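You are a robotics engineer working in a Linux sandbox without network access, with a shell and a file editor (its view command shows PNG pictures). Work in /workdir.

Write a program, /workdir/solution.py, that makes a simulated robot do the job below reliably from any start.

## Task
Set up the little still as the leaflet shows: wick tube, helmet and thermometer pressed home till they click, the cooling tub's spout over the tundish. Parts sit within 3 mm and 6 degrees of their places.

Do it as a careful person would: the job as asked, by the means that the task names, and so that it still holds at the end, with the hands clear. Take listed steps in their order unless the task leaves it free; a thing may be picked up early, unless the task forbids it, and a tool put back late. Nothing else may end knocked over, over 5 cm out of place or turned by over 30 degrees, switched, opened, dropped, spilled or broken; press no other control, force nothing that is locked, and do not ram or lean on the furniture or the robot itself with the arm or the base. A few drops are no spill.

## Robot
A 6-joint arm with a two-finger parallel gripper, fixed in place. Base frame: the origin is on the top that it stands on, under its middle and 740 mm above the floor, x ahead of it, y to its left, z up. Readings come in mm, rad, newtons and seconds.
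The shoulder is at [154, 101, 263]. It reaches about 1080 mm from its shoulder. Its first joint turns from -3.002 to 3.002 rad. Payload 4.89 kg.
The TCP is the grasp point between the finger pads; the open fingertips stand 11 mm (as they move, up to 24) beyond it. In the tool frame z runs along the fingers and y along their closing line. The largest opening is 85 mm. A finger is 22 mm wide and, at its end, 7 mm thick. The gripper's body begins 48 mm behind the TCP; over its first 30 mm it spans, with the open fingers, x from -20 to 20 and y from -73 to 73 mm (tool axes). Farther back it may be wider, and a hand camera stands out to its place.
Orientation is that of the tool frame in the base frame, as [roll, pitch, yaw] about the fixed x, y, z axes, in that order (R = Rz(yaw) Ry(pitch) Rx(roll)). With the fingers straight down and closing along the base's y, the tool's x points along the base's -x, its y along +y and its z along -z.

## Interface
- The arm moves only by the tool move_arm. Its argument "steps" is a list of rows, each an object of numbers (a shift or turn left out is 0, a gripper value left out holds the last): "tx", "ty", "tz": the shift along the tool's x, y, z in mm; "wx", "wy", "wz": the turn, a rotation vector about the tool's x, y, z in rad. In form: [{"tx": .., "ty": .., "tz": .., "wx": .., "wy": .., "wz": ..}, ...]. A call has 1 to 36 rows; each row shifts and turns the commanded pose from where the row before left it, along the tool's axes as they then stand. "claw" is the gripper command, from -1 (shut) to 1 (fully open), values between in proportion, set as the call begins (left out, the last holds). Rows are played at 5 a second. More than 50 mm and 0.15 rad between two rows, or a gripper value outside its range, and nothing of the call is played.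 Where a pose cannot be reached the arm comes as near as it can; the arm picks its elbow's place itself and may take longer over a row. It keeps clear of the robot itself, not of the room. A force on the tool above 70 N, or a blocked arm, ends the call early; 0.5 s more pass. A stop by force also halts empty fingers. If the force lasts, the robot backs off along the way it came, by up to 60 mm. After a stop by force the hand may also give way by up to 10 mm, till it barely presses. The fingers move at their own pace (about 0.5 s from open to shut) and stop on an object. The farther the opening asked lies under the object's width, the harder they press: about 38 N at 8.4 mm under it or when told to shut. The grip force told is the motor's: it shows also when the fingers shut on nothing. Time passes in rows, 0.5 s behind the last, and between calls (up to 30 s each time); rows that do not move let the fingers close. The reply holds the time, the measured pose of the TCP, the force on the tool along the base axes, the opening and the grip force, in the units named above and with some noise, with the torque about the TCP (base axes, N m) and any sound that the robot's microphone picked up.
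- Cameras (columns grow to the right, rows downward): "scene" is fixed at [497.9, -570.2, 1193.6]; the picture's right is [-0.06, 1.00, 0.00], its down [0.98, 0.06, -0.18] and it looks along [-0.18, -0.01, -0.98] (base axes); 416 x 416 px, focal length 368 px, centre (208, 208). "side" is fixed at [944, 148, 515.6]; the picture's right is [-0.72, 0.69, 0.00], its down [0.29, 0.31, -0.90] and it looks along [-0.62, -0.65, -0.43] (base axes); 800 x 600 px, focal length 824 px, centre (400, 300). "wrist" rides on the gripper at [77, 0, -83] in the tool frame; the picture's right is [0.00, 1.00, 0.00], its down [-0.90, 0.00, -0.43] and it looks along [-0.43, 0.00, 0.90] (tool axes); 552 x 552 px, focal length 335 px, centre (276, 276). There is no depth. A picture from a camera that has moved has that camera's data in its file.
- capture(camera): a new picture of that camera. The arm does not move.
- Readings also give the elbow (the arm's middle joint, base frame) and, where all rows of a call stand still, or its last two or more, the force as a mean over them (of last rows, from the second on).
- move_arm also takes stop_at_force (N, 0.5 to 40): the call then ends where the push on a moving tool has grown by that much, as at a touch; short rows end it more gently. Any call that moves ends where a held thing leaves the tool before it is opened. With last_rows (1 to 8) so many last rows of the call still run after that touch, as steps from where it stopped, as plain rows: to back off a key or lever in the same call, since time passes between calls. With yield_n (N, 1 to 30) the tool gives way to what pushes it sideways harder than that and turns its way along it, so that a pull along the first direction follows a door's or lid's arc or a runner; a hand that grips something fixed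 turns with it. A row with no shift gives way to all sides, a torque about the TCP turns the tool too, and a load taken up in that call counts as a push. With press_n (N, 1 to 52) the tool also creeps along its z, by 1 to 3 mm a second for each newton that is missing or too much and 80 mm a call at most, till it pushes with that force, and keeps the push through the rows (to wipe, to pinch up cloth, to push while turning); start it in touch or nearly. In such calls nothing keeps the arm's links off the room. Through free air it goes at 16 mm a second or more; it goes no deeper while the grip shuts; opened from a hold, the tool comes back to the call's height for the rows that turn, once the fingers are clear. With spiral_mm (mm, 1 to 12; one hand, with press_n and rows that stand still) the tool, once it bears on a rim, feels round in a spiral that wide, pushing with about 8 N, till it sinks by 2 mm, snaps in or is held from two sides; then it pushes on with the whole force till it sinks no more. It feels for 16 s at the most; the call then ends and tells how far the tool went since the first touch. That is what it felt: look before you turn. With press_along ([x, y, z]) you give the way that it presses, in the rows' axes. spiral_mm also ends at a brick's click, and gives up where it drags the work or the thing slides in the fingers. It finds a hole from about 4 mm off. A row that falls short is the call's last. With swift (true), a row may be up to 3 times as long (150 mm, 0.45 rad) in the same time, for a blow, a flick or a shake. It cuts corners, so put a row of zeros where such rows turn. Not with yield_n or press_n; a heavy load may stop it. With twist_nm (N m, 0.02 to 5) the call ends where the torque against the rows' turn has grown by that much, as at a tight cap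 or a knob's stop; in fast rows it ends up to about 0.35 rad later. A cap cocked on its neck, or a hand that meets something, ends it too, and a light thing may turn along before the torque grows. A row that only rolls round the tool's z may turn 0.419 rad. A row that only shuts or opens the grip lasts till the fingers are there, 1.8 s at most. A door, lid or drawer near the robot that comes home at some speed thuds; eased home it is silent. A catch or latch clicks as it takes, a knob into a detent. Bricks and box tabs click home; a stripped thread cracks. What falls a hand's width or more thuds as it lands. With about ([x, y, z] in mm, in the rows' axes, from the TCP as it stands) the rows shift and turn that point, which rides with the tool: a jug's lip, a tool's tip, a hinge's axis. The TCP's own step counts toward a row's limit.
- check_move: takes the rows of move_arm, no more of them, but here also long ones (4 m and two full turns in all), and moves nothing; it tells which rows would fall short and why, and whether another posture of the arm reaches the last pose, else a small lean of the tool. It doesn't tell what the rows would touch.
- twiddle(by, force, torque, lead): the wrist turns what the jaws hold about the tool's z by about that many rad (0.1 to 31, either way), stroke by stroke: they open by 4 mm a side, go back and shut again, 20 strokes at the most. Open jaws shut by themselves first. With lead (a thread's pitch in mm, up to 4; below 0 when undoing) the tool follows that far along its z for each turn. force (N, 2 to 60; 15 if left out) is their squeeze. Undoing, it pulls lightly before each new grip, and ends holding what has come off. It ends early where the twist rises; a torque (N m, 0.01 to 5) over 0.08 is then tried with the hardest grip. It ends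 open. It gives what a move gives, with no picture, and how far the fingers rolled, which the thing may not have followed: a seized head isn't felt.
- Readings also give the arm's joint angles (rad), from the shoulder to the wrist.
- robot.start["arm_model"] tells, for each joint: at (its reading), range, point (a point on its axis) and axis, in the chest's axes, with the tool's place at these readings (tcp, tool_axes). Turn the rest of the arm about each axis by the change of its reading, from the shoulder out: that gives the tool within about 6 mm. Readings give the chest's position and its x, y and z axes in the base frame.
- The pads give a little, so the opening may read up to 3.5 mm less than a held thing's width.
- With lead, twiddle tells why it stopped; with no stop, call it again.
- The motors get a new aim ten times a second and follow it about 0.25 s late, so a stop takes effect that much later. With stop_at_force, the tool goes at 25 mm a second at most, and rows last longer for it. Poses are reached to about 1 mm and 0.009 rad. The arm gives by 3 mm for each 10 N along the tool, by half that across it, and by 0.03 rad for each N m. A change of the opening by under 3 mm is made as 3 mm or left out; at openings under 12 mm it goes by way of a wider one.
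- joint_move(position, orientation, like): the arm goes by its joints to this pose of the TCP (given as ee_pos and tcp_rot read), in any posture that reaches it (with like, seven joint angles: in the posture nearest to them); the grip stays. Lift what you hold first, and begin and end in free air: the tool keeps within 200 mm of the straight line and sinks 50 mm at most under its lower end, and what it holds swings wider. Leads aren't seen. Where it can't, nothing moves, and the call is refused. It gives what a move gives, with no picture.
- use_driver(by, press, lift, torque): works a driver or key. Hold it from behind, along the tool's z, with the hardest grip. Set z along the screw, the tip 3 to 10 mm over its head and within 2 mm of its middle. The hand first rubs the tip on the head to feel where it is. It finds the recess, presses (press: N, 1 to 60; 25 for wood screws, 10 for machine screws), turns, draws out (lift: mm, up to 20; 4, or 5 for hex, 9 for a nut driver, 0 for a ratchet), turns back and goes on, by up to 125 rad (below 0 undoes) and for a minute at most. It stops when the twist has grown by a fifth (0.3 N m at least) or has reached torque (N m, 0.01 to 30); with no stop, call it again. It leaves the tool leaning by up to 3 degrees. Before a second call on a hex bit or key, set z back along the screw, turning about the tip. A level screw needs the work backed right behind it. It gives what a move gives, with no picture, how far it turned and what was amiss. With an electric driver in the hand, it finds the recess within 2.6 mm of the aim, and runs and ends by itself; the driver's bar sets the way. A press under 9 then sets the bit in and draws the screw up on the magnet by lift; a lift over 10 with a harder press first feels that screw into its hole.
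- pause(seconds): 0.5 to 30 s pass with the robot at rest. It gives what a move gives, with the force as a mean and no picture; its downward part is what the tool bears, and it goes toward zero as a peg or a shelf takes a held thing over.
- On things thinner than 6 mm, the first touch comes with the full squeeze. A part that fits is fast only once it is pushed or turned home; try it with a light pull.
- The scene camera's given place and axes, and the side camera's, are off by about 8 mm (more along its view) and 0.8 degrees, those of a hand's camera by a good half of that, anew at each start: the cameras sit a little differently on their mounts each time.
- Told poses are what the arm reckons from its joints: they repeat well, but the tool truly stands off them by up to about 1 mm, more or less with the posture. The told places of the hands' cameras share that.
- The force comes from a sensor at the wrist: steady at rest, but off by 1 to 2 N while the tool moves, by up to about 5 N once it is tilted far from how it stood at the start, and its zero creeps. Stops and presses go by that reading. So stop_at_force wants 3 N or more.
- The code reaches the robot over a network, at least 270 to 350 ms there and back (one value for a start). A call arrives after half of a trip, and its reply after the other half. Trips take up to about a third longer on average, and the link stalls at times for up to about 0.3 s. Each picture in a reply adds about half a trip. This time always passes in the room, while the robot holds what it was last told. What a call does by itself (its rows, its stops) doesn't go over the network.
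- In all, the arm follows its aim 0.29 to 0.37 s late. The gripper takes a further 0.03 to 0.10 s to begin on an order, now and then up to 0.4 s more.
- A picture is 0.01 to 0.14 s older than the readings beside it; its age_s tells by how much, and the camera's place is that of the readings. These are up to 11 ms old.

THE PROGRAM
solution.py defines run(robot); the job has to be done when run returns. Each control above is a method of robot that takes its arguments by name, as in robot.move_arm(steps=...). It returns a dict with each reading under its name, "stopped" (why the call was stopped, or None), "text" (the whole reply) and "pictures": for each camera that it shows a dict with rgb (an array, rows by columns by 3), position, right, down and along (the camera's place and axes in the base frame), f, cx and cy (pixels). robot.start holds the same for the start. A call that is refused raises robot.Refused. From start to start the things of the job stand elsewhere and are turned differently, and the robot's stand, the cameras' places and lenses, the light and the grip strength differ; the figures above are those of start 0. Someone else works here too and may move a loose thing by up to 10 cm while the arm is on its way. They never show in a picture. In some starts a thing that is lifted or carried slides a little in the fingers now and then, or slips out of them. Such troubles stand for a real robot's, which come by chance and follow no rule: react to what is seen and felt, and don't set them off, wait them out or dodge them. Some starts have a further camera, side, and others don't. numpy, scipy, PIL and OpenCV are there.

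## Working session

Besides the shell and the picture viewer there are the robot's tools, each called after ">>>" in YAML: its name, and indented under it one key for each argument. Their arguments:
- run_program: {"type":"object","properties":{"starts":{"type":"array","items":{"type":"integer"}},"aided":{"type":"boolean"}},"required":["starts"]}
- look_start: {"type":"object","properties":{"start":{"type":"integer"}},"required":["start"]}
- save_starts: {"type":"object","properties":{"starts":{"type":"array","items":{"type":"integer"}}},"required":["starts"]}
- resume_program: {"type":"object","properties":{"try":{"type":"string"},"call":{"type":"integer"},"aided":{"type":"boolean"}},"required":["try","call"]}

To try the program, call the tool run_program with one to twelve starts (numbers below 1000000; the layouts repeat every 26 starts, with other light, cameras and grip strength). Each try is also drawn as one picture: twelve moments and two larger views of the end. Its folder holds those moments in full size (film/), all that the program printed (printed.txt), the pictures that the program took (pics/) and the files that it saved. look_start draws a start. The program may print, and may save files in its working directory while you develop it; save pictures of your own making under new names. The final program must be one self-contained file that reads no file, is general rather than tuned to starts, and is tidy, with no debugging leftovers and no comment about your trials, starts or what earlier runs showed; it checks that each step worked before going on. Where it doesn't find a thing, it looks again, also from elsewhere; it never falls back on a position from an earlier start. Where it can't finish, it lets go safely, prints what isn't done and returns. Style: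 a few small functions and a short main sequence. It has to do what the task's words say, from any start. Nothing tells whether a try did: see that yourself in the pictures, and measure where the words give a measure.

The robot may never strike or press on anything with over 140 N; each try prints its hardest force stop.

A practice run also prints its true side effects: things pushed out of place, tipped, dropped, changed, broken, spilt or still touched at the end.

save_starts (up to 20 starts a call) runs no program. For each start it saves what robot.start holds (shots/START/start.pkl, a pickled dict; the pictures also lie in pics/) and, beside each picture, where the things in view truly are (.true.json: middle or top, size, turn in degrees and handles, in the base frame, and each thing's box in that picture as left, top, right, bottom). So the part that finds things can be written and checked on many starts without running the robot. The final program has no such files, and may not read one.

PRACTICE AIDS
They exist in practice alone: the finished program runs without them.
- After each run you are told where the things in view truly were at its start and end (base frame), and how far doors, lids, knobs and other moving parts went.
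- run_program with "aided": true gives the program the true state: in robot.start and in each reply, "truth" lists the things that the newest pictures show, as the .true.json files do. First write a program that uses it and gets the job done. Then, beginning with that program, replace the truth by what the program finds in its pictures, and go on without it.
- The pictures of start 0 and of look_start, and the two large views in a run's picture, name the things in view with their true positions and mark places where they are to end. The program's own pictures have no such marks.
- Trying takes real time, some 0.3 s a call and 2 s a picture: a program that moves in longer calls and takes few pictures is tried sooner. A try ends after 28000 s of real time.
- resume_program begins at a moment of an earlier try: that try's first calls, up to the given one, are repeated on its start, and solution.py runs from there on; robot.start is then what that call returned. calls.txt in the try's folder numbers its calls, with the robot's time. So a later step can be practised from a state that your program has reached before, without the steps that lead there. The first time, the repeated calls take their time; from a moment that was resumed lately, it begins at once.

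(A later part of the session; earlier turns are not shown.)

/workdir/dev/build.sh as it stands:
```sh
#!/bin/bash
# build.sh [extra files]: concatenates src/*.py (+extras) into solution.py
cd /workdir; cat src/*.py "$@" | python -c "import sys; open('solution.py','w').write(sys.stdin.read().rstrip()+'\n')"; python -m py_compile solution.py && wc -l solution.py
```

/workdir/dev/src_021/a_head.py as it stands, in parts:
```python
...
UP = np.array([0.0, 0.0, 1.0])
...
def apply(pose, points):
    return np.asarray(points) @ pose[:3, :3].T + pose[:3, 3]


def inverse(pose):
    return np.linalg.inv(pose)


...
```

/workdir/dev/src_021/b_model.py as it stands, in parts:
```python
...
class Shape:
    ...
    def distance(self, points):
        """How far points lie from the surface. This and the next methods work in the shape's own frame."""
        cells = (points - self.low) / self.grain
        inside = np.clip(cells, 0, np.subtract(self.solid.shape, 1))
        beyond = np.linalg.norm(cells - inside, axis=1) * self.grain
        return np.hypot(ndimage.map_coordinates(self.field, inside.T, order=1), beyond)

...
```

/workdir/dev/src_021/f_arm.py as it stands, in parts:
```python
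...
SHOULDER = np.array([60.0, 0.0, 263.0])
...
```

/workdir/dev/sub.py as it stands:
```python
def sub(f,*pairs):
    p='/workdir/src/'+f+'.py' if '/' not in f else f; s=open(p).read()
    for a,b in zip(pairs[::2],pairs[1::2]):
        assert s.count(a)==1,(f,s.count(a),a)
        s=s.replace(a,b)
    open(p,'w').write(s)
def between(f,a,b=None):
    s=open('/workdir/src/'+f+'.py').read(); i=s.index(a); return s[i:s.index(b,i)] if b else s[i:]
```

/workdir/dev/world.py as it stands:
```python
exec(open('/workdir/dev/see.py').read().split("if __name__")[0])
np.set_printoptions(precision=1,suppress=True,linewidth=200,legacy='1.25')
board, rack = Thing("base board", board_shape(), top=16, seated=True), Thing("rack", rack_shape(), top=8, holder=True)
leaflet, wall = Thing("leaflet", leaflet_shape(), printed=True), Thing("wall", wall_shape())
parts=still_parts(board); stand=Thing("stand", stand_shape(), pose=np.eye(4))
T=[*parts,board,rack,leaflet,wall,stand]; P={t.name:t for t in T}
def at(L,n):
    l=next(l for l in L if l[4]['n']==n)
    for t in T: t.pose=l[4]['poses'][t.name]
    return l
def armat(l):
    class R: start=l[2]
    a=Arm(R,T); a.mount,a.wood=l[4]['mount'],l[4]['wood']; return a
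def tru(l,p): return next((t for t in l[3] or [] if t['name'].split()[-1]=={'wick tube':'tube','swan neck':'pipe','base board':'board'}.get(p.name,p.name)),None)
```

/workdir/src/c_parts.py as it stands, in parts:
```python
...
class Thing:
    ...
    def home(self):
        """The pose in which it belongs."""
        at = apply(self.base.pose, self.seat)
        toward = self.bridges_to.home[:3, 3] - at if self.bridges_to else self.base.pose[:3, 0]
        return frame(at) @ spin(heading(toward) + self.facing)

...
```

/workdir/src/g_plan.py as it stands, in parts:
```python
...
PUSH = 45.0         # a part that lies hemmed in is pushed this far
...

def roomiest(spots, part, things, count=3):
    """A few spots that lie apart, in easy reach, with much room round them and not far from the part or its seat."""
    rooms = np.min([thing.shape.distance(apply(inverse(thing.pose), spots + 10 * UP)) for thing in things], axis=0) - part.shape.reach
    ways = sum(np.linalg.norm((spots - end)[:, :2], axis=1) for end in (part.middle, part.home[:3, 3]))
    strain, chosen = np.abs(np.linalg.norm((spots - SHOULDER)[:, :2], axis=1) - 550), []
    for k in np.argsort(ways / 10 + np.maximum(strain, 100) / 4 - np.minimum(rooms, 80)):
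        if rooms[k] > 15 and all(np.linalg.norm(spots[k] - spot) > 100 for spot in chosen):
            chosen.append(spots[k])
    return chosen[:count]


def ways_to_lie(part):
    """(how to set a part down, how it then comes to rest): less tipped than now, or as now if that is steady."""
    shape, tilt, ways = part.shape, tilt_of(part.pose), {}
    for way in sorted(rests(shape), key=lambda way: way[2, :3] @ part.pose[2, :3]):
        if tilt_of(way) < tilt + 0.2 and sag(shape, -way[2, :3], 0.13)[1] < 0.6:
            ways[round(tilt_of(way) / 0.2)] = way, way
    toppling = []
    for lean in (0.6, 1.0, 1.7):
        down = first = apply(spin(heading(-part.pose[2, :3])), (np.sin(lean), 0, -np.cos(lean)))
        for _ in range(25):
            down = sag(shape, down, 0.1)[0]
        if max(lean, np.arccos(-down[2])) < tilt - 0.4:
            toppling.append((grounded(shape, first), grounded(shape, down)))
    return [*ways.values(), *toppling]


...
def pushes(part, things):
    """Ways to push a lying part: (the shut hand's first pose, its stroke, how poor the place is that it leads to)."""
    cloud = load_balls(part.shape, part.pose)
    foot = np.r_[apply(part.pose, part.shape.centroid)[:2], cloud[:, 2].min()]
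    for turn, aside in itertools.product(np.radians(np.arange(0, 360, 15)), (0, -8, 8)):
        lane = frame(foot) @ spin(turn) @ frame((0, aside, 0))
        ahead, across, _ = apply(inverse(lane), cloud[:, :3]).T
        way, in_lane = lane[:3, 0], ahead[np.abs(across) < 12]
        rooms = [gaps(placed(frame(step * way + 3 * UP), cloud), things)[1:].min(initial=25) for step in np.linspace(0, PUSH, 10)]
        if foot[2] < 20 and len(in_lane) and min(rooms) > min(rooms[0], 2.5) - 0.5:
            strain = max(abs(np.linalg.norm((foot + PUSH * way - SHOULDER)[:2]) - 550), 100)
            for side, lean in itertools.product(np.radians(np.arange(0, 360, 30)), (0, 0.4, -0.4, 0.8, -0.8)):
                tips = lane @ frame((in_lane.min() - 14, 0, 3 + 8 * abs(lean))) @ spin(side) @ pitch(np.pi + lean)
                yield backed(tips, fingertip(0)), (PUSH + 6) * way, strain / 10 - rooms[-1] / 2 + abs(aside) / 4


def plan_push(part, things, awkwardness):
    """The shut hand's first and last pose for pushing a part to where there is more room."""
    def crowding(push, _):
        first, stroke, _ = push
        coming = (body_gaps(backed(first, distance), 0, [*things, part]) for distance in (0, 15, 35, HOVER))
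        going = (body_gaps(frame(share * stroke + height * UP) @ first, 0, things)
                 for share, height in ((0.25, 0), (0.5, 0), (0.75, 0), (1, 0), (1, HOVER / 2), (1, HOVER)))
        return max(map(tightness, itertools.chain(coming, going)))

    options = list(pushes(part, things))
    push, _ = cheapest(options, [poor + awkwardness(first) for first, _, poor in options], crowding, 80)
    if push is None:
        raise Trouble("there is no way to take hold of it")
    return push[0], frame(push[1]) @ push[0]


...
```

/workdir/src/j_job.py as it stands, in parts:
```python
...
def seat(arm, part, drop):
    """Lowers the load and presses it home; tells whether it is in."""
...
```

```bash
cd /workdir; cat src/j_job.py; cat dev/spy.py
```

```text
# ---------------------------------------------------------------- putting the still together

FIRM, HARD = 9.0, 52.0      # pushes, in newtons, that bed a part down and that make any catch take


def take(arm, part, plan):
    """Goes to a part, making sure up to the last that it is there, grips it and lifts it."""
    planned, grasp, views = part.pose, inverse(part.pose) @ plan.pick, []
    arm.approach(plan.pick, plan.width + PLAY)
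    for distance in (HOVER, 0):
        views.append(arm.look())
        if lose_moved(arm, views[-1:], part.middle):
            raise Trouble("something has been moved")
        locate(part, views, arm.others(part))
        pick = part.nearest(part.pose, planned) @ grasp
        if max(np.divide(apart(pick, plan.pick), (6, 0.2))) > 1:
            raise Trouble("it has moved")
        arm.settle(backed(pick, distance))
        if distance and arm.feel(pick, 6, 5):
            raise Trouble("something is in the fingers' way")
    arm.grip(part, plan.width)
    with suppress(Trouble):
        locate(part, [arm.look()], arm.others(part), gripped=True)
    arm.in_hand = inverse(arm.tool) @ part.pose
    arm.shift(UP * plan.lift)


def check_hold(arm, view):
    """Measures how the load has slid or swung between the pads, if it shows well enough."""
    part, tool = arm.load, arm.tool
    across, closing, along = tool[:3, :3].T
    down, pads = unit(closing * closing[2] - UP), apply(tool, (0, 0, fingertip(arm.opening) - 8))
    turns = [0.03 * np.r_[np.cross(axis, part.middle - pads), axis] for axis in (closing, across, along)]
    freedoms = np.array([np.r_[way, 0, 0, 0] for way in (down, np.cross(down, closing), closing)] + turns)

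    def merit(pose):
        distance, angle = apart(pose, part.pose)
        return agreement(part.shape, pose, [view], [])[0] - min(0.02 * distance, 0.12) - min(1.5 * angle, 0.12)

    for widest in (15, 90):
        guesses = [nudged(part.pose, np.r_[slide * down, swing * closing], pads)
                   for slide in range(0, 13, 2) for swing in np.radians(np.arange(-widest, widest + 1, 5))]
        fits = [fit(part.shape, pose, [view], freedoms, count=500, hold=(10, 400, 200, 30, 100, 100))
                for pose in [part.pose, *sorted(guesses, key=merit)[-4:]]]
        best = max(fit(part.shape, part.pose, [view], freedoms[:3], count=500, hold=(30, 30, 200)), *fits, key=merit)
        if merit(best) > 0.15:
            part.pose, arm.in_hand = best, inverse(tool) @ best
            return


def arm_error(arm, view, board):
    """The shift by which the board shows off its place: the arm's own error in this posture."""
    return fit(board.shape, board.pose, [view], ON_TABLE[:2], arm.others(board), count=900, hold=10) @ inverse(board.pose)


def sighted(arm, thing, mouth, radius, views, error=np.eye(4)):
    """A copy of a thing, shifted so that the portion round its mouth suits the views."""
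    portion = thing.shape.portion(lambda points: np.linalg.norm(points - mouth, axis=1) < radius)
    return replace(thing, pose=fit(portion, error @ thing.pose, views, ON_TABLE[:2], arm.others(thing), count=400, hold=20))


def aim(arm, part, board):
    """From over the seat, finds the tool's pose that puts the load into it."""
    view = arm.look()
    check_hold(arm, view)
    base = sighted(arm, part.base, part.seat + UP * part.entry, 22 + part.shape.half[1], [view], arm_error(arm, view, board))
    return part.nearest(replace(part, base=base).home, part.pose) @ inverse(arm.in_hand)


def lower(arm, part, drop):
    """Feels the load down into its seat, down a chamfer or round a spiral if need be; tells whether it is in."""
    arm.settle(raised(drop, part.entry + 4), 0.2)
    if not arm.feel(raised(drop, -15), 7, 2):
        raise Trouble("there is nothing where its seat should be")
    for feeling in ({}, {"spiral_mm": 4}):
        if arm.tool[2, 3] - drop[2, 3] > part.slack:
            arm.play([np.eye(4)] * 9, press_n=12, press_along=[float(-z) for z in arm.tool[2, :3]], **feeling)
    return arm.tool[2, 3] - drop[2, 3] <= part.slack


def press(arm, unloaded, force):
    """Pushes straight down, harder and harder, up to a force or a click."""
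    for _ in range(14):
        push = arm.force - unloaded
        if arm.clicked or push[2] > force:
            break
        arm.shift((*0.08 * push[:2], -2.2))


def ease(arm, unloaded):
    """Gives way till the hand hardly presses any more."""
    for _ in range(5):
        push = arm.force - unloaded
        if push[2] < 6 and np.linalg.norm(push[:2]) < 2.5:
            break
        arm.shift((*0.1 * push[:2], 0.15 * max(push[2] - 2, 0)))


def seat(arm, part, drop):
    """Lowers the load and presses it home; tells whether it is in."""
    unloaded = arm.force
    entered = lower(arm, part, drop)
    if entered:
        press(arm, unloaded, HARD if part.clicks else FIRM)
        ease(arm, unloaded)
        drift = (arm.tool - drop)[:3, 3] * (1, 1, 0)
        if 0.4 < np.linalg.norm(drift) < 2:
            arm.shift(-drift)
    ease(arm, unloaded)
    return arm.clicked or (entered and (not part.clicks or arm.tool[2, 3] - drop[2, 3] < part.slack / 2))


def put(arm, part, drop, board):
    """Carries the load to its seat and leaves it there, pressed home if it is to click."""
    height = part.entry + ABOVE
    for _ in range(4):
        arm.travel(raised(drop, height), 1)
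        planned, drop = drop, aim(arm, part, board)
        if max(np.divide(apart(drop, planned), (12, 0.15))) > 1:
            tools = part.likenesses(part.home) @ inverse(arm.in_hand)
            drop, _ = best_tool(tools, arm.opening, arm.others(part), height, arm.awkwardness, 40)
            if drop is None:
                raise Trouble("it has swung too far in the fingers")
        elif seat(arm, part, drop):
            part.pose = drop @ arm.in_hand
            arm.release()
            return
        else:
            arm.shift(UP * (drop[2, 3] + height - arm.tool[2, 3]))
    raise Trouble("it does not go into its seat")


def push_home(arm, part):
    """Presses on a part's top with the shut fingertips."""
    top = apply(part.pose, part.crown)
    tools = [frame(top) @ spin(turn) @ pitch(np.pi) @ frame((0, 0, -fingertip(0))) for turn in np.radians(np.arange(0, 360, 15))]
    tool, _ = best_tool(np.array(tools), 0, arm.others(part), 25, arm.awkwardness, 40)
    if tool is None:
        raise Trouble("there is no way to press on it")
    arm.jaws(0)
    arm.travel(raised(tool, 25), 0.3)
    unloaded = arm.force
    if arm.feel(raised(tool, -5), 7, 2):
        press(arm, unloaded, HARD)
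        ease(arm, unloaded)
    arm.shift(UP * HOVER)
    arm.jaws(WIDE)


def misfit(arm, part, board, views):
    """Looks at a part in its seat from two sides; tells how far off it is, in shares of what is allowed."""
    others, home = arm.others(part), part.nearest(part.home, part.pose)
    with suppress(Trouble):
        views = arm.look_round(apply(home, part.shape.middle), 140 + part.shape.reach, 2, part, views)
    for view in views:
        view.told = inverse(arm_error(arm, view, board)) @ view.told
    upright = turned(part.shape, home, views, others)
    leaning = [upright @ spin(turn) @ pitch(0.07) @ spin(-turn) for turn in np.radians(np.arange(0, 360, 60))]
    fits = [fit(part.shape, pose, views, TWISTS, others, (4, 3, 3, 2, 2, 1.5, 1.5, 1, 1, 1), 500, (3, 3, 3, 0.3, 0.3, 3))
            for pose in [upright, *leaning]]
    scores = [agreement(part.shape, pose, views, others)[0] - 0.04 * (pose is not fits[0]) for pose in fits]
    part.pose = fits[np.argmax(scores)]
    if max(scores) < 0.2:
        return np.inf, views
    home = part.nearest(part.home, part.pose)
    x, y, z = apply(part.pose - home, [part.shape.middle, part.crown]).T
    return max(*np.hypot(x, y) / 3, z[0] / 3, apart(part.pose, home)[1] / 0.07), views


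def note_seated(arm, part, views):
    """Notes a seated part as upright and at its seat's height, with its mouth where the views show it."""
    x, y, _ = apply(part.pose, part.crown)
    part.pose = frame((x, y, part.home[2, 3])) @ spin(heading(part.pose[:3, 0]))
    part.pose = sighted(arm, part, part.crown, 12 + 1.2 * part.shape.half[1], views).pose
    part.seated = True


def recheck(arm, parts, board):
    """Looks again at the seated parts that are on top, and notes any that has been knocked out of place."""
    for number, part in reversed(list(enumerate(parts))):
        if part.seated and not part.clicks and not any(
                other.seated and (other.bridges_to is part or np.linalg.norm((other.pose - part.pose)[:2, 3]) < 10)
                for other in parts[number + 1:]):
            noted = part.pose
            off, views = misfit(arm, part, board, [])
            if views and off > (1.4 if part.shape.reach > 35 else 3):
                print(f"{part.name}: it has been knocked out of place")
                part.seated = False
            else:
                part.pose = noted


def straighten(arm, part, board):
    """Shuts the jaws on a seated part just where it belongs, which sets it straight in its play."""
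    plan = plan_move(part, part.likenesses(part.home), 0, arm.others(part), arm.awkwardness)
    if plan is None:
        raise Trouble("there is no way to take hold of it")
    arm.approach(plan.pick, plan.width + 2 * PLAY)
    if not arm.feel(arm_error(arm, arm.look(), board) @ plan.pick, 6, 5):
        arm.jaws(0)
        arm.jaws(plan.width + PLAY)


def true_up(arm, part, board):
    """Looks at a seated part once more, and sets it straight if it leans."""
    for allowed in (0.6, 0.8, 1, 1):
        off, _ = misfit(arm, part, board, [])
        part.pose, part.seated = part.home, off < allowed
        if part.seated:
            return
        with suppress(Trouble):
            straighten(arm, part, board)
        arm.release()
    raise Trouble(f"the {part.name} does not stay straight")


def set_down(arm, drop):
    """Puts the load down gently, the tool at about this pose, and lets go of it."""
    arm.travel(raised(drop, next((height for height in (10, 20, 35) if arm.room(raised(drop, height)) > 3), 60)))
    arm.feel(raised(drop, -15), 6, 2)
    arm.release()


def push_free(arm, part):
    """Pushes a part that can't be taken where it lies to where there is more room."""
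    first, last = plan_push(part, arm.others(part), arm.awkwardness)
    arm.shunned.append(first)
    arm.approach(first, 0)
    if not arm.feel(first, 6, 5):
        arm.feel(last, 6)
        part.lose()
    arm.shift(UP * HOVER)


def let_go(arm, plan):
    """Frees the hand after a mishap; a loose load goes back to where it was taken from."""
    with suppress(Trouble):
        if arm.load and not arm.clicked:
            set_down(arm, plan.pick)
            return
    with suppress(Trouble):
        if arm.load:
            arm.feel(raised(arm.tool, -arm.tool[2, 3]), 6)
        arm.release()


def install(arm, part, board, spots):
    """One try at putting a part in its place, or at laying it down to be held for that; tells whether it went well."""
    plan, arm.heard, things = None, "", arm.others(part)
    try:
        plan = plan_move(part, part.likenesses(part.home), part.entry, things, arm.awkwardness)
        if plan is None:
            plan = plan_regrip(part, spots, things, arm.awkwardness)
            if plan is None:
                push_free(arm, part)
                return False
            take(arm, part, plan)
            set_down(arm, plan.drop)
            return True
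        take(arm, part, plan)
        put(arm, part, plan.drop, board)
        if part.clicks and not arm.clicked:
            push_home(arm, part)
        off, views = misfit(arm, part, board, [arm.look()])
        if not (arm.clicked if part.clicks else off < 1 + 0.05 * part.tries):
            raise Trouble("it does not sit right")
        note_seated(arm, part, views)
    except Trouble as trouble:
        print(f"{part.name}: {trouble}")
        arm.shunned += [plan.pick, plan.drop] if plan else []
        let_go(arm, plan)
        if arm.clicked and part.pose is not None:
            note_seated(arm, part, [])
    return part.seated


def take_stock(arm, part, parts, board):
    """Finds out how things lie after a mishap with a part."""
    if part.pose is not None:
        from_above(arm, find_nearby, part)
    for other in parts:
        search(arm, other, board)
    recheck(arm, parts, board)


def assemble(arm, parts, board):
    """Puts the parts in their places in turn, trying again after a mishap."""
    places = [part.middle * (1, 1, 0) for part in parts if part.pose is not None] + [board.pose[:3, 3]]
    spots = np.array([a + share * (b - a) for a, b in itertools.permutations(places, 2) for share in (0, 0.25, 0.5)])
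    while part := next((part for part in parts if not part.seated), None):
        if part.tries == 12:
            raise Trouble(f"the {part.name} could not be put in place")
        if part.tries or part.pose is None or tilt_of(part.pose) > 0.1:
            study(arm, part, board)
        if part.pose is None or not install(arm, part, board, spots):
            take_stock(arm, part, parts, board)
        elif part.seated:
            print(f"{part.name}: in place")
        part.tries += 1
        if all(part.seated for part in parts):
            recheck(arm, parts, board)


def run(robot):
    board, rack = Thing("base board", board_shape(), top=16, seated=True), Thing("rack", rack_shape(), top=8, holder=True)
    leaflet, wall = Thing("leaflet", leaflet_shape(), printed=True), Thing("wall", wall_shape())
    parts = still_parts(board)
    arm = Arm(robot, [*parts, board, rack, leaflet, wall, Thing("stand", stand_shape(), pose=np.eye(4))])
    try:
        find_everything(arm, board, rack, leaflet, wall, parts)
        assemble(arm, parts, board)
        true_up(arm, next(part for part in parts if part.bridges_to), board)
    except Trouble as trouble:
        print(f"Stopped, as {trouble}. Not done: {', '.join(part.name for part in parts if not part.seated)}.")
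    arm.rise_to(OVER_ALL)


import pickle,time,sys,traceback
np.set_printoptions(precision=1,suppress=True,linewidth=200,legacy='1.25')
LOG=[]; TXT=open('trace.txt','w'); S=None; STOP=None
def say(*a): print(f'#{S.n}',*a,file=TXT,flush=True)
def stack():
    f=sys._getframe(2); out=[]; part=''
    while f:
        n=f.f_code.co_name
        if n in ('install','study','search','misfit','take_stock','true_up') and not part: part=f.f_locals['part'].name
        if n not in ('look','wrapped','run','<module>','play','<genexpr>','assemble','go') and f.f_globals is globals(): out.append(n)
        f=f.f_back
    return part+':'+'<'.join(o for o in out if o!='install')
class Spy:
    def __init__(s,r): s.r=r; s.start=r.start; s.Refused=r.Refused; s.truth={t['name'].split()[-1]:t for t in r.start.get('truth',[])}; s.last=r.start; s.n=0; s.arm=None
    def move_arm(s,**k):
        s.n+=1; s.last=r=s.r.move_arm(**k)
        if (r['stopped'] and 'as was asked' not in r['stopped']) or 'press_n' in k or 'heard' in r['text']: say('   MOVE',stack(),[a for a in k if a not in('steps','press_along')],' | '.join(l.split(';')[0] for l in r['text'].split('\n') if not l.startswith(('chest','joint','elbow','tcp_rot','time','ee_pos','torque','grip_f','mean'))))
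        return r
    def capture(s,**k):
        s.n+=1; c=s.r.capture(**k)
        for t in c.get('truth',[]):
            n=t['name'].split()[-1]; o=s.truth.get(n); s.truth[n]=t
            if o and np.linalg.norm(np.subtract(o['centre'],t['centre']))>3 and not (s.cur and tn(s.cur)==n and not stack().count('take')): say('   TRUTH MOVED',n,o['centre'],t['centre'],t['tilt'])
        for p in c['pictures'].values():
            p=dict(p); p['rgb']=cv2.imencode('.jpg',p['rgb'],[1,93,cv2.IMWRITE_JPEG_SAMPLING_FACTOR,cv2.IMWRITE_JPEG_SAMPLING_FACTOR_444])[1]
            a=s.arm; LOG.append((stack(),p,{k:v for k,v in s.last.items() if k!='pictures'},c.get('truth'),dict(n=s.n,mount=a.mount,wood=a.wood,load=a.load and a.load.name,seated=[t.name for t in a.things if t.seated],poses={t.name:t.pose for t in a.things})))
        return c
    cur=None
def tn(p): return {'wick tube':'tube','swan neck':'pipe','base board':'board'}.get(p.name,p.name)
def terr(p):
    t=S.truth.get(tn(p))
    if t is None or p.pose is None: return 'none' if p.pose is None else f'{p.middle} tilt {np.degrees(tilt_of(p.pose)):.0f}'
    h=apply(p.pose,p.shape.hull); c=p.middle if p.name not in('worm',) else p.middle
    y=''
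    if p.fold!=ROUND and t['tilt']<10: y=f" yaw {np.degrees(wrap(heading(p.pose[:3,0])-np.radians(t['yaw']-90*(p.name=='tub')),2*np.pi/p.fold)):.1f}"
    return f"err {c-t['centre']} tilt {np.degrees(tilt_of(p.pose)):.1f}/{t['tilt']}{y}"
def hook(name,after,before=None):
    f=globals()[name]
    def wrapped(*a,**k):
        b=before(*a) if before else None; t0=time.process_time()
        try: r=f(*a,**k)
        except Trouble as e: say(' ',name,'TROUBLE',e); raise
        try: m=after(r,b,*a) if not (name=='plan_move' and sys._getframe(1).f_code.co_name=='plan_regrip') else None
        except Exception as e: m=f'HOOK {e!r}'
        if m is not None: say(' ',name,m,*([f'{time.process_time()-t0:.0f}s'] if time.process_time()-t0>8 else []))
        return r
    globals()[name]=wrapped
class Quit(BaseException): pass
def _inst(arm,part,*a):
    S.cur=part; say('==',part.name,S.last['time'],'try',part.tries,terr(part))
    if STOP==part.name: raise Quit
def _fe(r,b,arm,board,rack,leaf,wall,parts):
    for p in parts: say('    ',p.name,terr(p))
    t=S.truth.get('leaflet'); return f"mount {arm.mount[:3,3]} board {board.pose[:2,3]} leaflet {leaf.pose[:2,3]} {t and t['centre']} rack {rack.pose is not None and (inverse(board.pose)@rack.pose)[:3,3]}"
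_init=Arm.__init__
def _i(s,*a): _init(s,*a); S.arm=s
Arm.__init__=_i
hook('install',lambda *a:None,_inst); hook('find_everything',_fe)
hook('find_board',lambda v,b,arm,board,sc:f"{agreement(board.shape,board.pose,[v],[])[0]:.2f} {board.pose[:2,3]}")
hook('combed',lambda r,b,*a:f"{r[0]:.2f}")
hook('calibrate_on',lambda r,b,arm,board,V,o:f"{agreement(board.shape,board.pose,V,[])[0]:.2f} {arm.mount[:3,3]} {np.degrees(turn_between(np.eye(4),arm.mount))}")
hook('survey',lambda V,b,*a:len(V))
hook('identify',lambda r,b,parts,views,*a:None if not b else f"found {[(p.name,round(agreement(p.shape,p.pose,best_views(views,p.middle),S.arm.others(p))[0],2)) for p in b if p.pose is not None]} missing {[p.name for p in parts if p.pose is None]}",lambda parts,*a:[p for p in parts if p.pose is None])
hook('locate',lambda r,b,p,v,o,*a:f"{agreement(p.shape,p.pose,v[-1:],o)[0]:.2f} moved {p.pose[:3,3]-b[:3,3]} {terr(p)}",lambda p,*a:p.pose)
hook('plan_move',lambda r,b,p,*a:'None' if r is None else f"cost {r.cost:.1f} w {r.width} lift {r.lift} lean {np.degrees(np.pi-tilt_of(r.pick)):.0f}/{np.degrees(np.pi-tilt_of(r.drop)):.0f} at {r.pick[:3,3]}")
hook('plan_regrip',lambda r,b,p,*a:'None' if r is None else f"cost {r.cost:.1f} lean {np.degrees(np.pi-tilt_of(r.pick)):.0f}/{np.degrees(np.pi-tilt_of(r.drop)):.0f} to {r.drop[:3,3]} tilt {np.degrees(tilt_of(r.drop@inverse(r.pick)@p.pose)):.0f}")
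hook('take',lambda r,b,arm,*a:f"width {arm.opening} F {arm.force}")
hook('check_hold',lambda r,b,arm,v:f"{agreement(arm.load.shape,arm.load.pose,[v],[])[0]:.2f} d {(arm.in_hand-b)[:3,3]} {np.degrees(b[:3,:3]@turn_between(b,arm.in_hand))} {terr(arm.load)}",lambda arm,v:arm.in_hand.copy())
hook('sighted',lambda r,b,arm,t,m,rad,v,e=np.eye(4):f"{t.name} {e[:2,3]} + {(r.pose-t.pose-e)[:2,3]}")
hook('lower',lambda r,b,arm,p,drop:f"{r} {(arm.tool-drop)[:3,3]} F {arm.force-b}",lambda arm,*a:arm.force)
hook('press',lambda r,b,arm,u,f:f"clicked {arm.clicked} sank {(arm.tool-b[0])[:3,3]} calls {S.n-b[1]} F {arm.force-u}",lambda arm,u,f:(arm.tool,S.n))
hook('misfit',lambda r,b,arm,p,bo,v:f"{p.name} {r[0]:.2f} score {agreement(p.shape,p.pose,r[1],arm.others(p))[0]:.2f} crown {apply(p.pose-p.nearest(p.home,p.pose),p.crown)} {terr(p)}")
for _n in ('push_home','set_down','let_go','recheck','straighten','true_up','push_free'): hook(_n,lambda *a:'')
hook('put',lambda *a:None)
for _n in ('study','find_in_seat','find_nearby'): hook(_n,lambda r,b,arm,p,*a:f"{p.name} {terr(p)}")
hook('search',lambda r,b,arm,p,*a:f"{p.name} {terr(p)}" if b else None,lambda arm,p,*a:p.pose is None)
hook('find_anywhere',lambda *a:'')
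hook('lose_moved',lambda r,b,arm,*a:f"LOST {[p.name for p in arm.missing]}" if r else None)
hook('seat',lambda r,b,arm,p,drop:f"{r} {(arm.tool-drop)[:3,3]} F {arm.force-b}",lambda arm,*a:arm.force)
hook('jogged',lambda r,b,sh,po,v,o,*a:f"{agreement(sh,po,v,o)[0]:.2f} -> {agreement(sh,r,v,o)[0]:.2f} tilt {np.degrees(tilt_of(po)):.0f} -> {np.degrees(tilt_of(r)):.0f} at {apply(r,sh.middle)}")
_run=run; _print=print
def print(*a,**k):
    if 'file' in k: return _print(*a,**k)
    say('PRINT',*a)
    if 'in place' not in str(a[0]) or 'Stopped' in str(a[0]): _print(*a)
def run(robot):
    global S
    S=Spy(robot)
    try: _run(S)
    except Quit: pass
    except Exception as e: say(traceback.format_exc()); _print('CRASH',repr(e))
    finally: pickle.dump(LOG,open('log.pkl','wb')); pickle.dump({t.name:t.pose for t in S.arm.things},open('poses.pkl','wb')); say('END',S.last['time'],time.process_time())
```

```bash
cd /workdir; cat dev/sub.py; cat dev/plan4.py; cat dev/resume.py; cat dev/ev.sh; cat dev/ch.py; ls /tmp/cases_* 2>/dev/null
```

```text
def sub(f,*pairs):
    p='/workdir/src/'+f+'.py' if '/' not in f else f; s=open(p).read()
    for a,b in zip(pairs[::2],pairs[1::2]):
        assert s.count(a)==1,(f,s.count(a),a)
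        s=s.replace(a,b)
    open(p,'w').write(s)
def between(f,a,b=None):
    s=open('/workdir/src/'+f+'.py').read(); i=s.index(a); return s[i:s.index(b,i)] if b else s[i:]
# plan4.py case-files : plan_push on the saved cases
exec(open('/workdir/dev/world.py').read())
for f,r in zip(sys.argv[1::2],sys.argv[2::2]):
  l=next(l for l in getlog(r) if l[0].startswith('burner'))
  for name,poses in pickle.load(open(f,'rb')):
    for t in T: t.pose=poses[t.name]
    p=P[name]; arm=armat(l); t0=time.time(); B=inverse(board.pose); out=f"{name[:6]} t{np.degrees(tilt_of(p.pose)):.0f} {apply(B,p.middle)[:2].round()}"
    try: a,b=plan_push(p,arm.others(p),arm.awkwardness)
    except Trouble: print(out,'NONE',f'{time.time()-t0:.0f}s',flush=True); continue
    arm.opening=0; ok=find_route(arm.tool,backed(a,HOVER),arm.room) is not None
    print(out,'stroke',(B@b-B@a)[:2,3].round(),f'lean {np.degrees(np.pi-tilt_of(a)):.0f} route {ok} {time.time()-t0:.0f}s',flush=True)

def restore(robot,run_,n):
    L=pickle.load(open(f'/workdir/runs/{run_}/log.pkl','rb')); st=next(l for l in L if l[4]['n']>n)[4]; del L
    board, rack = Thing("base board", board_shape(), top=16, seated=True), Thing("rack", rack_shape(), top=8, holder=True)
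    leaflet, wall = Thing("leaflet", leaflet_shape(), printed=True), Thing("wall", wall_shape())
    parts = still_parts(board)
    arm = Arm(robot, [*parts, board, rack, leaflet, wall, Thing("stand", stand_shape(), pose=np.eye(4))])
    for t in arm.things: t.pose=st['poses'][t.name]
    arm.mount,arm.wood,arm.opening=st['mount'],st['wood'],robot.start['gripper_width']; S.n=n
    if st['load']: arm.load=next(p for p in parts if p.name==st['load']); arm.in_hand=inverse(arm.tool)@arm.load.pose
    return arm,board,parts
def carry_on(run_,n,first,last):
    def go(robot):
        arm,board,parts=restore(robot,run_,n); names=[p.name for p in parts]
        for p in parts[:names.index(first)]: p.seated=True
        assemble(arm,parts[:names.index(last)+1],board)
    return go
#!/bin/bash
for d in /workdir/runs/$1*; do echo "--${d##*/} $(tail -1 $d/trace.txt)"; grep -E "PRINT|TRUTH MOVED|push_home $|plan_regrip|find_in_seat|stopped|Traceback" $d/trace.txt | grep -v "in place$" | cut -c1-${2:-190}; done
# ch.py runs... : check_hold on the logged carry views, against the truth
exec(open('/workdir/dev/world.py').read())
for r in sys.argv[1:]:
    L=getlog(r); out=[]
    for l in L:
        if 'aim' in l[0] and l[4]['load']:
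            at(L,l[4]['n']); arm=armat(l); p=P[l[4]['load']]; arm.load=p; arm.opening=l[2]['gripper_width']; arm.in_hand=inverse(arm.tool)@p.pose
            b=p.pose; t=tru(l,p); check_hold(arm,viewof(l)); d,a=apart(b,p.pose)
            if t and (d>1.2 or a>0.035 or abs(np.degrees(tilt_of(p.pose))-t['tilt'])>2.5 or abs(p.middle[2]-t['centre'][2])>1.6): out.append(f"{p.name[:5]} d{d:.1f} a{np.degrees(a):.0f} e{(p.middle-t['centre']).round(1)} t{np.degrees(tilt_of(p.pose)):.0f}/{t['tilt']}")
    print(r,' | '.join(out),flush=True)
/tmp/cases_swan.pkl
/tmp/cases_thermo.pkl
```

```bash
cd /workdir; export OMP_NUM_THREADS=1 OPENBLAS_NUM_THREADS=1; python - <<'E'
exec(open('dev/sub.py').read())
sub('g_plan', between('g_plan','def roomiest','def ways_to_lie'), '''def room_round(spots, things):
    """How far spots on the table lie from everything."""
    return np.min([thing.shape.distance(apply(inverse(thing.pose), spots + 10 * UP)) for thing in things], axis=0)


def strain(spots):
    """How far spots lie outside of the arm's easy reach."""
    return np.maximum(np.abs(np.linalg.norm((spots - SHOULDER)[:, :2], axis=1) - 550) - 100, 0)


def roomiest(spots, part, things, count=3):
    """A few spots that lie apart, in easy reach, with much room round them and not far from the part or its seat."""
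    rooms, chosen = room_round(spots, things) - part.shape.reach, []
    ways = sum(np.linalg.norm((spots - end)[:, :2], axis=1) for end in (part.middle, part.home[:3, 3]))
    for k in np.argsort(ways / 10 + strain(spots) / 4 - np.minimum(rooms, 80)):
        if rooms[k] > 15 and all(np.linalg.norm(spots[k] - spot) > 100 for spot in chosen):
            chosen.append(spots[k])
    return chosen[:count]


''',
'''            strain = max(abs(np.linalg.norm((foot + PUSH * way - SHOULDER)[:2]) - 550), 100)
''','''            ends = np.array([foot + PUSH * way])
            poor = strain(ends)[0] / 20 + max(80 - room_round(ends, things)[0], 0) / 2 + abs(aside) / 4
''','strain / 10 - rooms[-1] / 2 + abs(aside) / 4','poor','crowding, 80)','crowding, 110)')
E
grep -n "runs\|getlog" dev/plan3.py | head -5; (timeout 560 python dev/plan4.py /tmp/cases_thermo.pkl 022_start97 > /tmp/p4a.txt 2>&1 &) ; timeout 560 python dev/ch.py 022_start97 017_start45 018_start24; sleep 60; cat /tmp/p4a.txt
```

```text
4:L=getlog(sys.argv[1]); l=next(l for l in L if l[0].startswith('burner')); del L
022_start97 
017_start45 swan  d0.1 a0 e[ 2.3  1.9 -0.4] t1/6
018_start24 
```

```bash
cd /workdir; sleep 120; cat /tmp/p4a.txt; ps aux | grep plan4 | head -3
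```

```text
thermo t48 [-7. 93.] stroke [-49.  13.] lean 23 route True 136s
thermo t48 [  4. 121.] stroke [25. 44.] lean 0 route True 40s
agent     5421  0.0  0.0   7696  3252 ?        S    07:07   0:00 timeout 560 python dev/plan4.py /tmp/cases_thermo.pkl 022_start97
agent     5445  0.0  0.0   4320  2676 ?        S    07:10   0:00 grep plan4
```

```bash
cd /workdir; dev/build.sh dev/spy.py; cp -r src dev/src_026; cat /tmp/p4a.txt
```

```text
2065 solution.py
thermo t48 [-7. 93.] stroke [-49.  13.] lean 23 route True 136s
thermo t48 [  4. 121.] stroke [25. 44.] lean 0 route True 40s
```

>>> run_program:
  starts: [101,97]
  aided: true

```text
start 101: the program ran to its end; ended at 1475 s after 680 calls; force stops 0; side effects: none; picture: runs/026_start101/film.png
truly, at the start (base frame, mm): spirit burner middle [441.0, -755.0, 16.0], turned 95.0 degrees; iron trivet middle [274.0, -919.0, 35.0], turned 42.0 degrees; copper boiler middle [229.0, -692.0, 36.0], turned 46.0 degrees; mash sieve middle [496.0, -451.0, 16.0], turned 126.0 degrees; sample flask middle [499.0, -351.0, 22.0], turned 63.0 degrees; enamel tundish middle [285.0, -96.0, 24.0], turned -123.0 degrees; cooling tub middle [430.0, -211.0, 34.0], turned -53.0 degrees; copper worm middle [137.0, -344.0, 42.0], turned 8.0 degrees; swan neck pipe middle [230.0, -151.0, 53.0], turned 90.0 degrees; brass wick tube middle [194.0, -317.0, 10.0], turned -110.0 degrees; copper helmet middle [515.0, -556.0, 35.0], turned -154.0 degrees; still thermometer middle [182.0, -397.0, 12.0], turned -98.0 degrees
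truly, at the end (base frame, mm): spirit burner middle [290.0, -529.0, 32.0], turned 81.0 degrees; iron trivet middle [291.0, -530.0, 51.0], turned 90.0 degrees; copper boiler middle [291.0, -529.0, 116.0], turned 61.0 degrees; mash sieve middle [292.0, -529.0, 149.0], turned 110.0 degrees; sample flask middle [349.0, -370.0, 38.0], turned 18.0 degrees; enamel tundish middle [349.0, -370.0, 62.0], turned -83.0 degrees; cooling tub middle [307.0, -369.0, 126.0], turned 90.0 degrees; copper worm middle [290.0, -368.0, 138.0], turned 130.0 degrees; swan neck pipe middle [290.0, -449.0, 206.0], turned 90.0 degrees; brass wick tube middle [290.0, -529.0, 52.0], turned -94.0 degrees; copper helmet middle [291.0, -529.0, 177.0], turned -170.0 degrees; still thermometer middle [291.0, -528.0, 252.0], turned 170.0 degrees
trivet: something has been moved
worm: it does not sit right

start 97: the program ran to its end; ended at 1198 s after 561 calls; force stops 0; side effects: none; picture: runs/026_start97/film.png
truly, at the start (base frame, mm): spirit burner middle [12.0, 561.0, 16.0], turned 148.0 degrees; iron trivet middle [147.0, 940.0, 35.0], turned 174.0 degrees; copper boiler middle [196.0, 797.0, 36.0], turned 61.0 degrees; mash sieve middle [-6.0, 671.0, 16.0], turned 84.0 degrees; sample flask middle [69.0, 293.0, 22.0], turned 120.0 degrees; enamel tundish middle [259.0, 576.0, 16.0], turned 172.0 degrees; cooling tub middle [4.0, 394.0, 34.0], turned -142.0 degrees; copper worm middle [-34.0, 290.0, 42.0], turned -28.0 degrees; swan neck pipe middle [220.0, 251.0, 53.0], turned -90.0 degrees; brass wick tube middle [268.0, 473.0, 10.0], turned -170.0 degrees; copper helmet middle [70.0, 816.0, 35.0], turned 57.0 degrees; still thermometer middle [176.0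, 231.0, 20.0], turned -76.0 degrees; leaflet middle [405.0, 761.0, 133.0], turned -91.0 degrees
truly, at the end (base frame, mm): spirit burner middle [161.0, 630.0, 32.0], turned 132.0 degrees; iron trivet middle [160.0, 630.0, 51.0], turned 150.0 degrees; copper boiler middle [161.0, 629.0, 116.0], turned 46.0 degrees; mash sieve middle [161.0, 630.0, 149.0], turned 71.0 degrees; sample flask middle [100.0, 471.0, 38.0], turned -152.0 degrees; enamel tundish middle [100.0, 471.0, 62.0], turned 36.0 degrees; cooling tub middle [143.0, 470.0, 126.0], turned -90.0 degrees; copper worm middle [161.0, 469.0, 138.0], turned 48.0 degrees; swan neck pipe middle [161.0, 549.0, 206.0], turned -90.0 degrees; brass wick tube middle [161.0, 630.0, 52.0], turned -156.0 degrees; copper helmet middle [161.0, 629.0, 177.0], turned 44.0 degrees; still thermometer middle [161.0, 629.0, 252.0], turned -152.0 degrees
trivet: something has been moved
```

```bash
cd /workdir; cat /tmp/p4a.txt; dev/ev.sh 026; grep -E "misfit|straighten|true_up" runs/026_start101/trace.txt | cut -c1-170; grep -E "misfit (swan|thermo)|straighten|true_up" runs/026_start97/trace.txt | cut -c1-170
```

```text
thermo t48 [-7. 93.] stroke [-49.  13.] lean 23 route True 136s
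thermo t48 [  4. 121.] stroke [25. 44.] lean 0 route True 40s
thermo t90 [-76. 111.] stroke [-44.  25.] lean 23 route True 62s
thermo t90 [145.  93.] stroke [-36.  36.] lean 0 route True 65s
thermo t180 [ -1. 146.] stroke [44. 26.] lean 0 route True 40s
thermo t180 [ 11. 107.] stroke [-44.  25.] lean 23 route True 144s
wick t t49 [ 92. 105.] NONE 38s
--026_start101 #680 END 1475.2 297.708269391
#126    TRUTH MOVED trivet [274.0, -919.0, 35.0] [262.0, -979.0, 35.0] 0
#126 PRINT trivet: something has been moved
#466 PRINT worm: it does not sit right
#592   plan_regrip cost 23.0 lean 15/68 to [ 486.2 -480.9   23. ] tilt 97 61s
--026_start97 #561 END 1198.1 172.582657571
#130    TRUTH MOVED trivet [147.0, 940.0, 35.0] [239.0, 920.0, 35.0] 0
#130 PRINT trivet: something has been moved
#73   misfit burner 0.09 score 0.68 crown [-0.3 -0.1 -0.2] err [-0.6  0.7 -0.7] tilt 0.3/0
#115   misfit wick tube 0.24 score 0.60 crown [0.1 0.7 0. ] err [-0.4  0.4 -0.5] tilt 0.8/0
#181   misfit trivet 0.31 score 0.47 crown [ 0.8  0.5 -0.4] err [-0.7  1.  -0.4] tilt 0.3/0 yaw 0.0
#221   misfit boiler 0.16 score 0.68 crown [-0.1  0.5 -0.3] err [-0.8  0.6 -0.3] tilt 0.1/0
#262   misfit sieve 0.21 score 0.62 crown [0.5 0.1 0.2] err [-0.2  1.   0.7] tilt 0.7/0
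#308   misfit helmet 0.14 score 0.67 crown [-0.1  0.2 -0.1] err [-0.7  1.1 -0.1] tilt 0.4/0
#350   misfit flask 0.31 score 0.77 crown [-0.9  0.  -0. ] err [-0.1  0.7  0. ] tilt 0.4/0
#390   misfit tundish 0.25 score 0.72 crown [ 0.2 -0.2  0.7] err [-0.   0.6  0.3] tilt 0.1/0
#428   misfit tub 0.23 score 0.63 crown [0.  0.5 0.5] err [-0.2  0.3  0.6] tilt 0.5/0 yaw 0.2
#466   misfit worm 1.65 score 0.35 crown [ 4.  -2.9 -0.1] err [-1.8 -0.3 -0.1] tilt 3.2/3
#483   misfit tub 0.23 score 0.47 crown [ 0.4  0.5 -0.1] err [-1.1  0.3 -0.1] tilt 0.0/0 yaw -0.0
#491   misfit tundish 0.09 score 0.71 crown [ 0.  -0.3  0.2] err [-0.2  0.5 -0.3] tilt 0.2/0
#542   misfit worm 0.41 score 0.34 crown [0.  1.2 0.1] err [-0.4 -0.5  0.1] tilt 1.4/0
#580   misfit swan neck 0.29 score 0.62 crown [ 0.4  0.4 -0.1] err [ 0.2 -0.1  1. ] tilt 1.0/0 yaw 0.7
#667   misfit thermometer 0.59 score 0.76 crown [-0.6  0.   0.3] err [-0.7  0.6  0.3] tilt 2.3/1
#675   misfit tundish 0.11 score 0.70 crown [ 0.2 -0.1  0.3] err [-0.1  0.7 -0.1] tilt 0.4/0
#679   misfit swan neck 0.16 score 0.61 crown [-0.2  0.  -0.9] err [-0.5 -0.4  0.3] tilt 0.4/0 yaw 0.3
#679   true_up 
#502   misfit swan neck 0.40 score 0.65 crown [-0.9 -0.2 -0.5] err [-0.9  1.7  0.6] tilt 1.6/0 yaw -0.3
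#548   misfit thermometer 0.36 score 0.81 crown [ 0.2 -0.2 -0.1] err [-1.   0.9 -0.1] tilt 1.5/0
#560   misfit swan neck 0.31 score 0.71 crown [-0.5 -0.8 -0.4] err [-1.2  2.5  0.2] tilt 0.6/0 yaw -0.3
#560   true_up 
```

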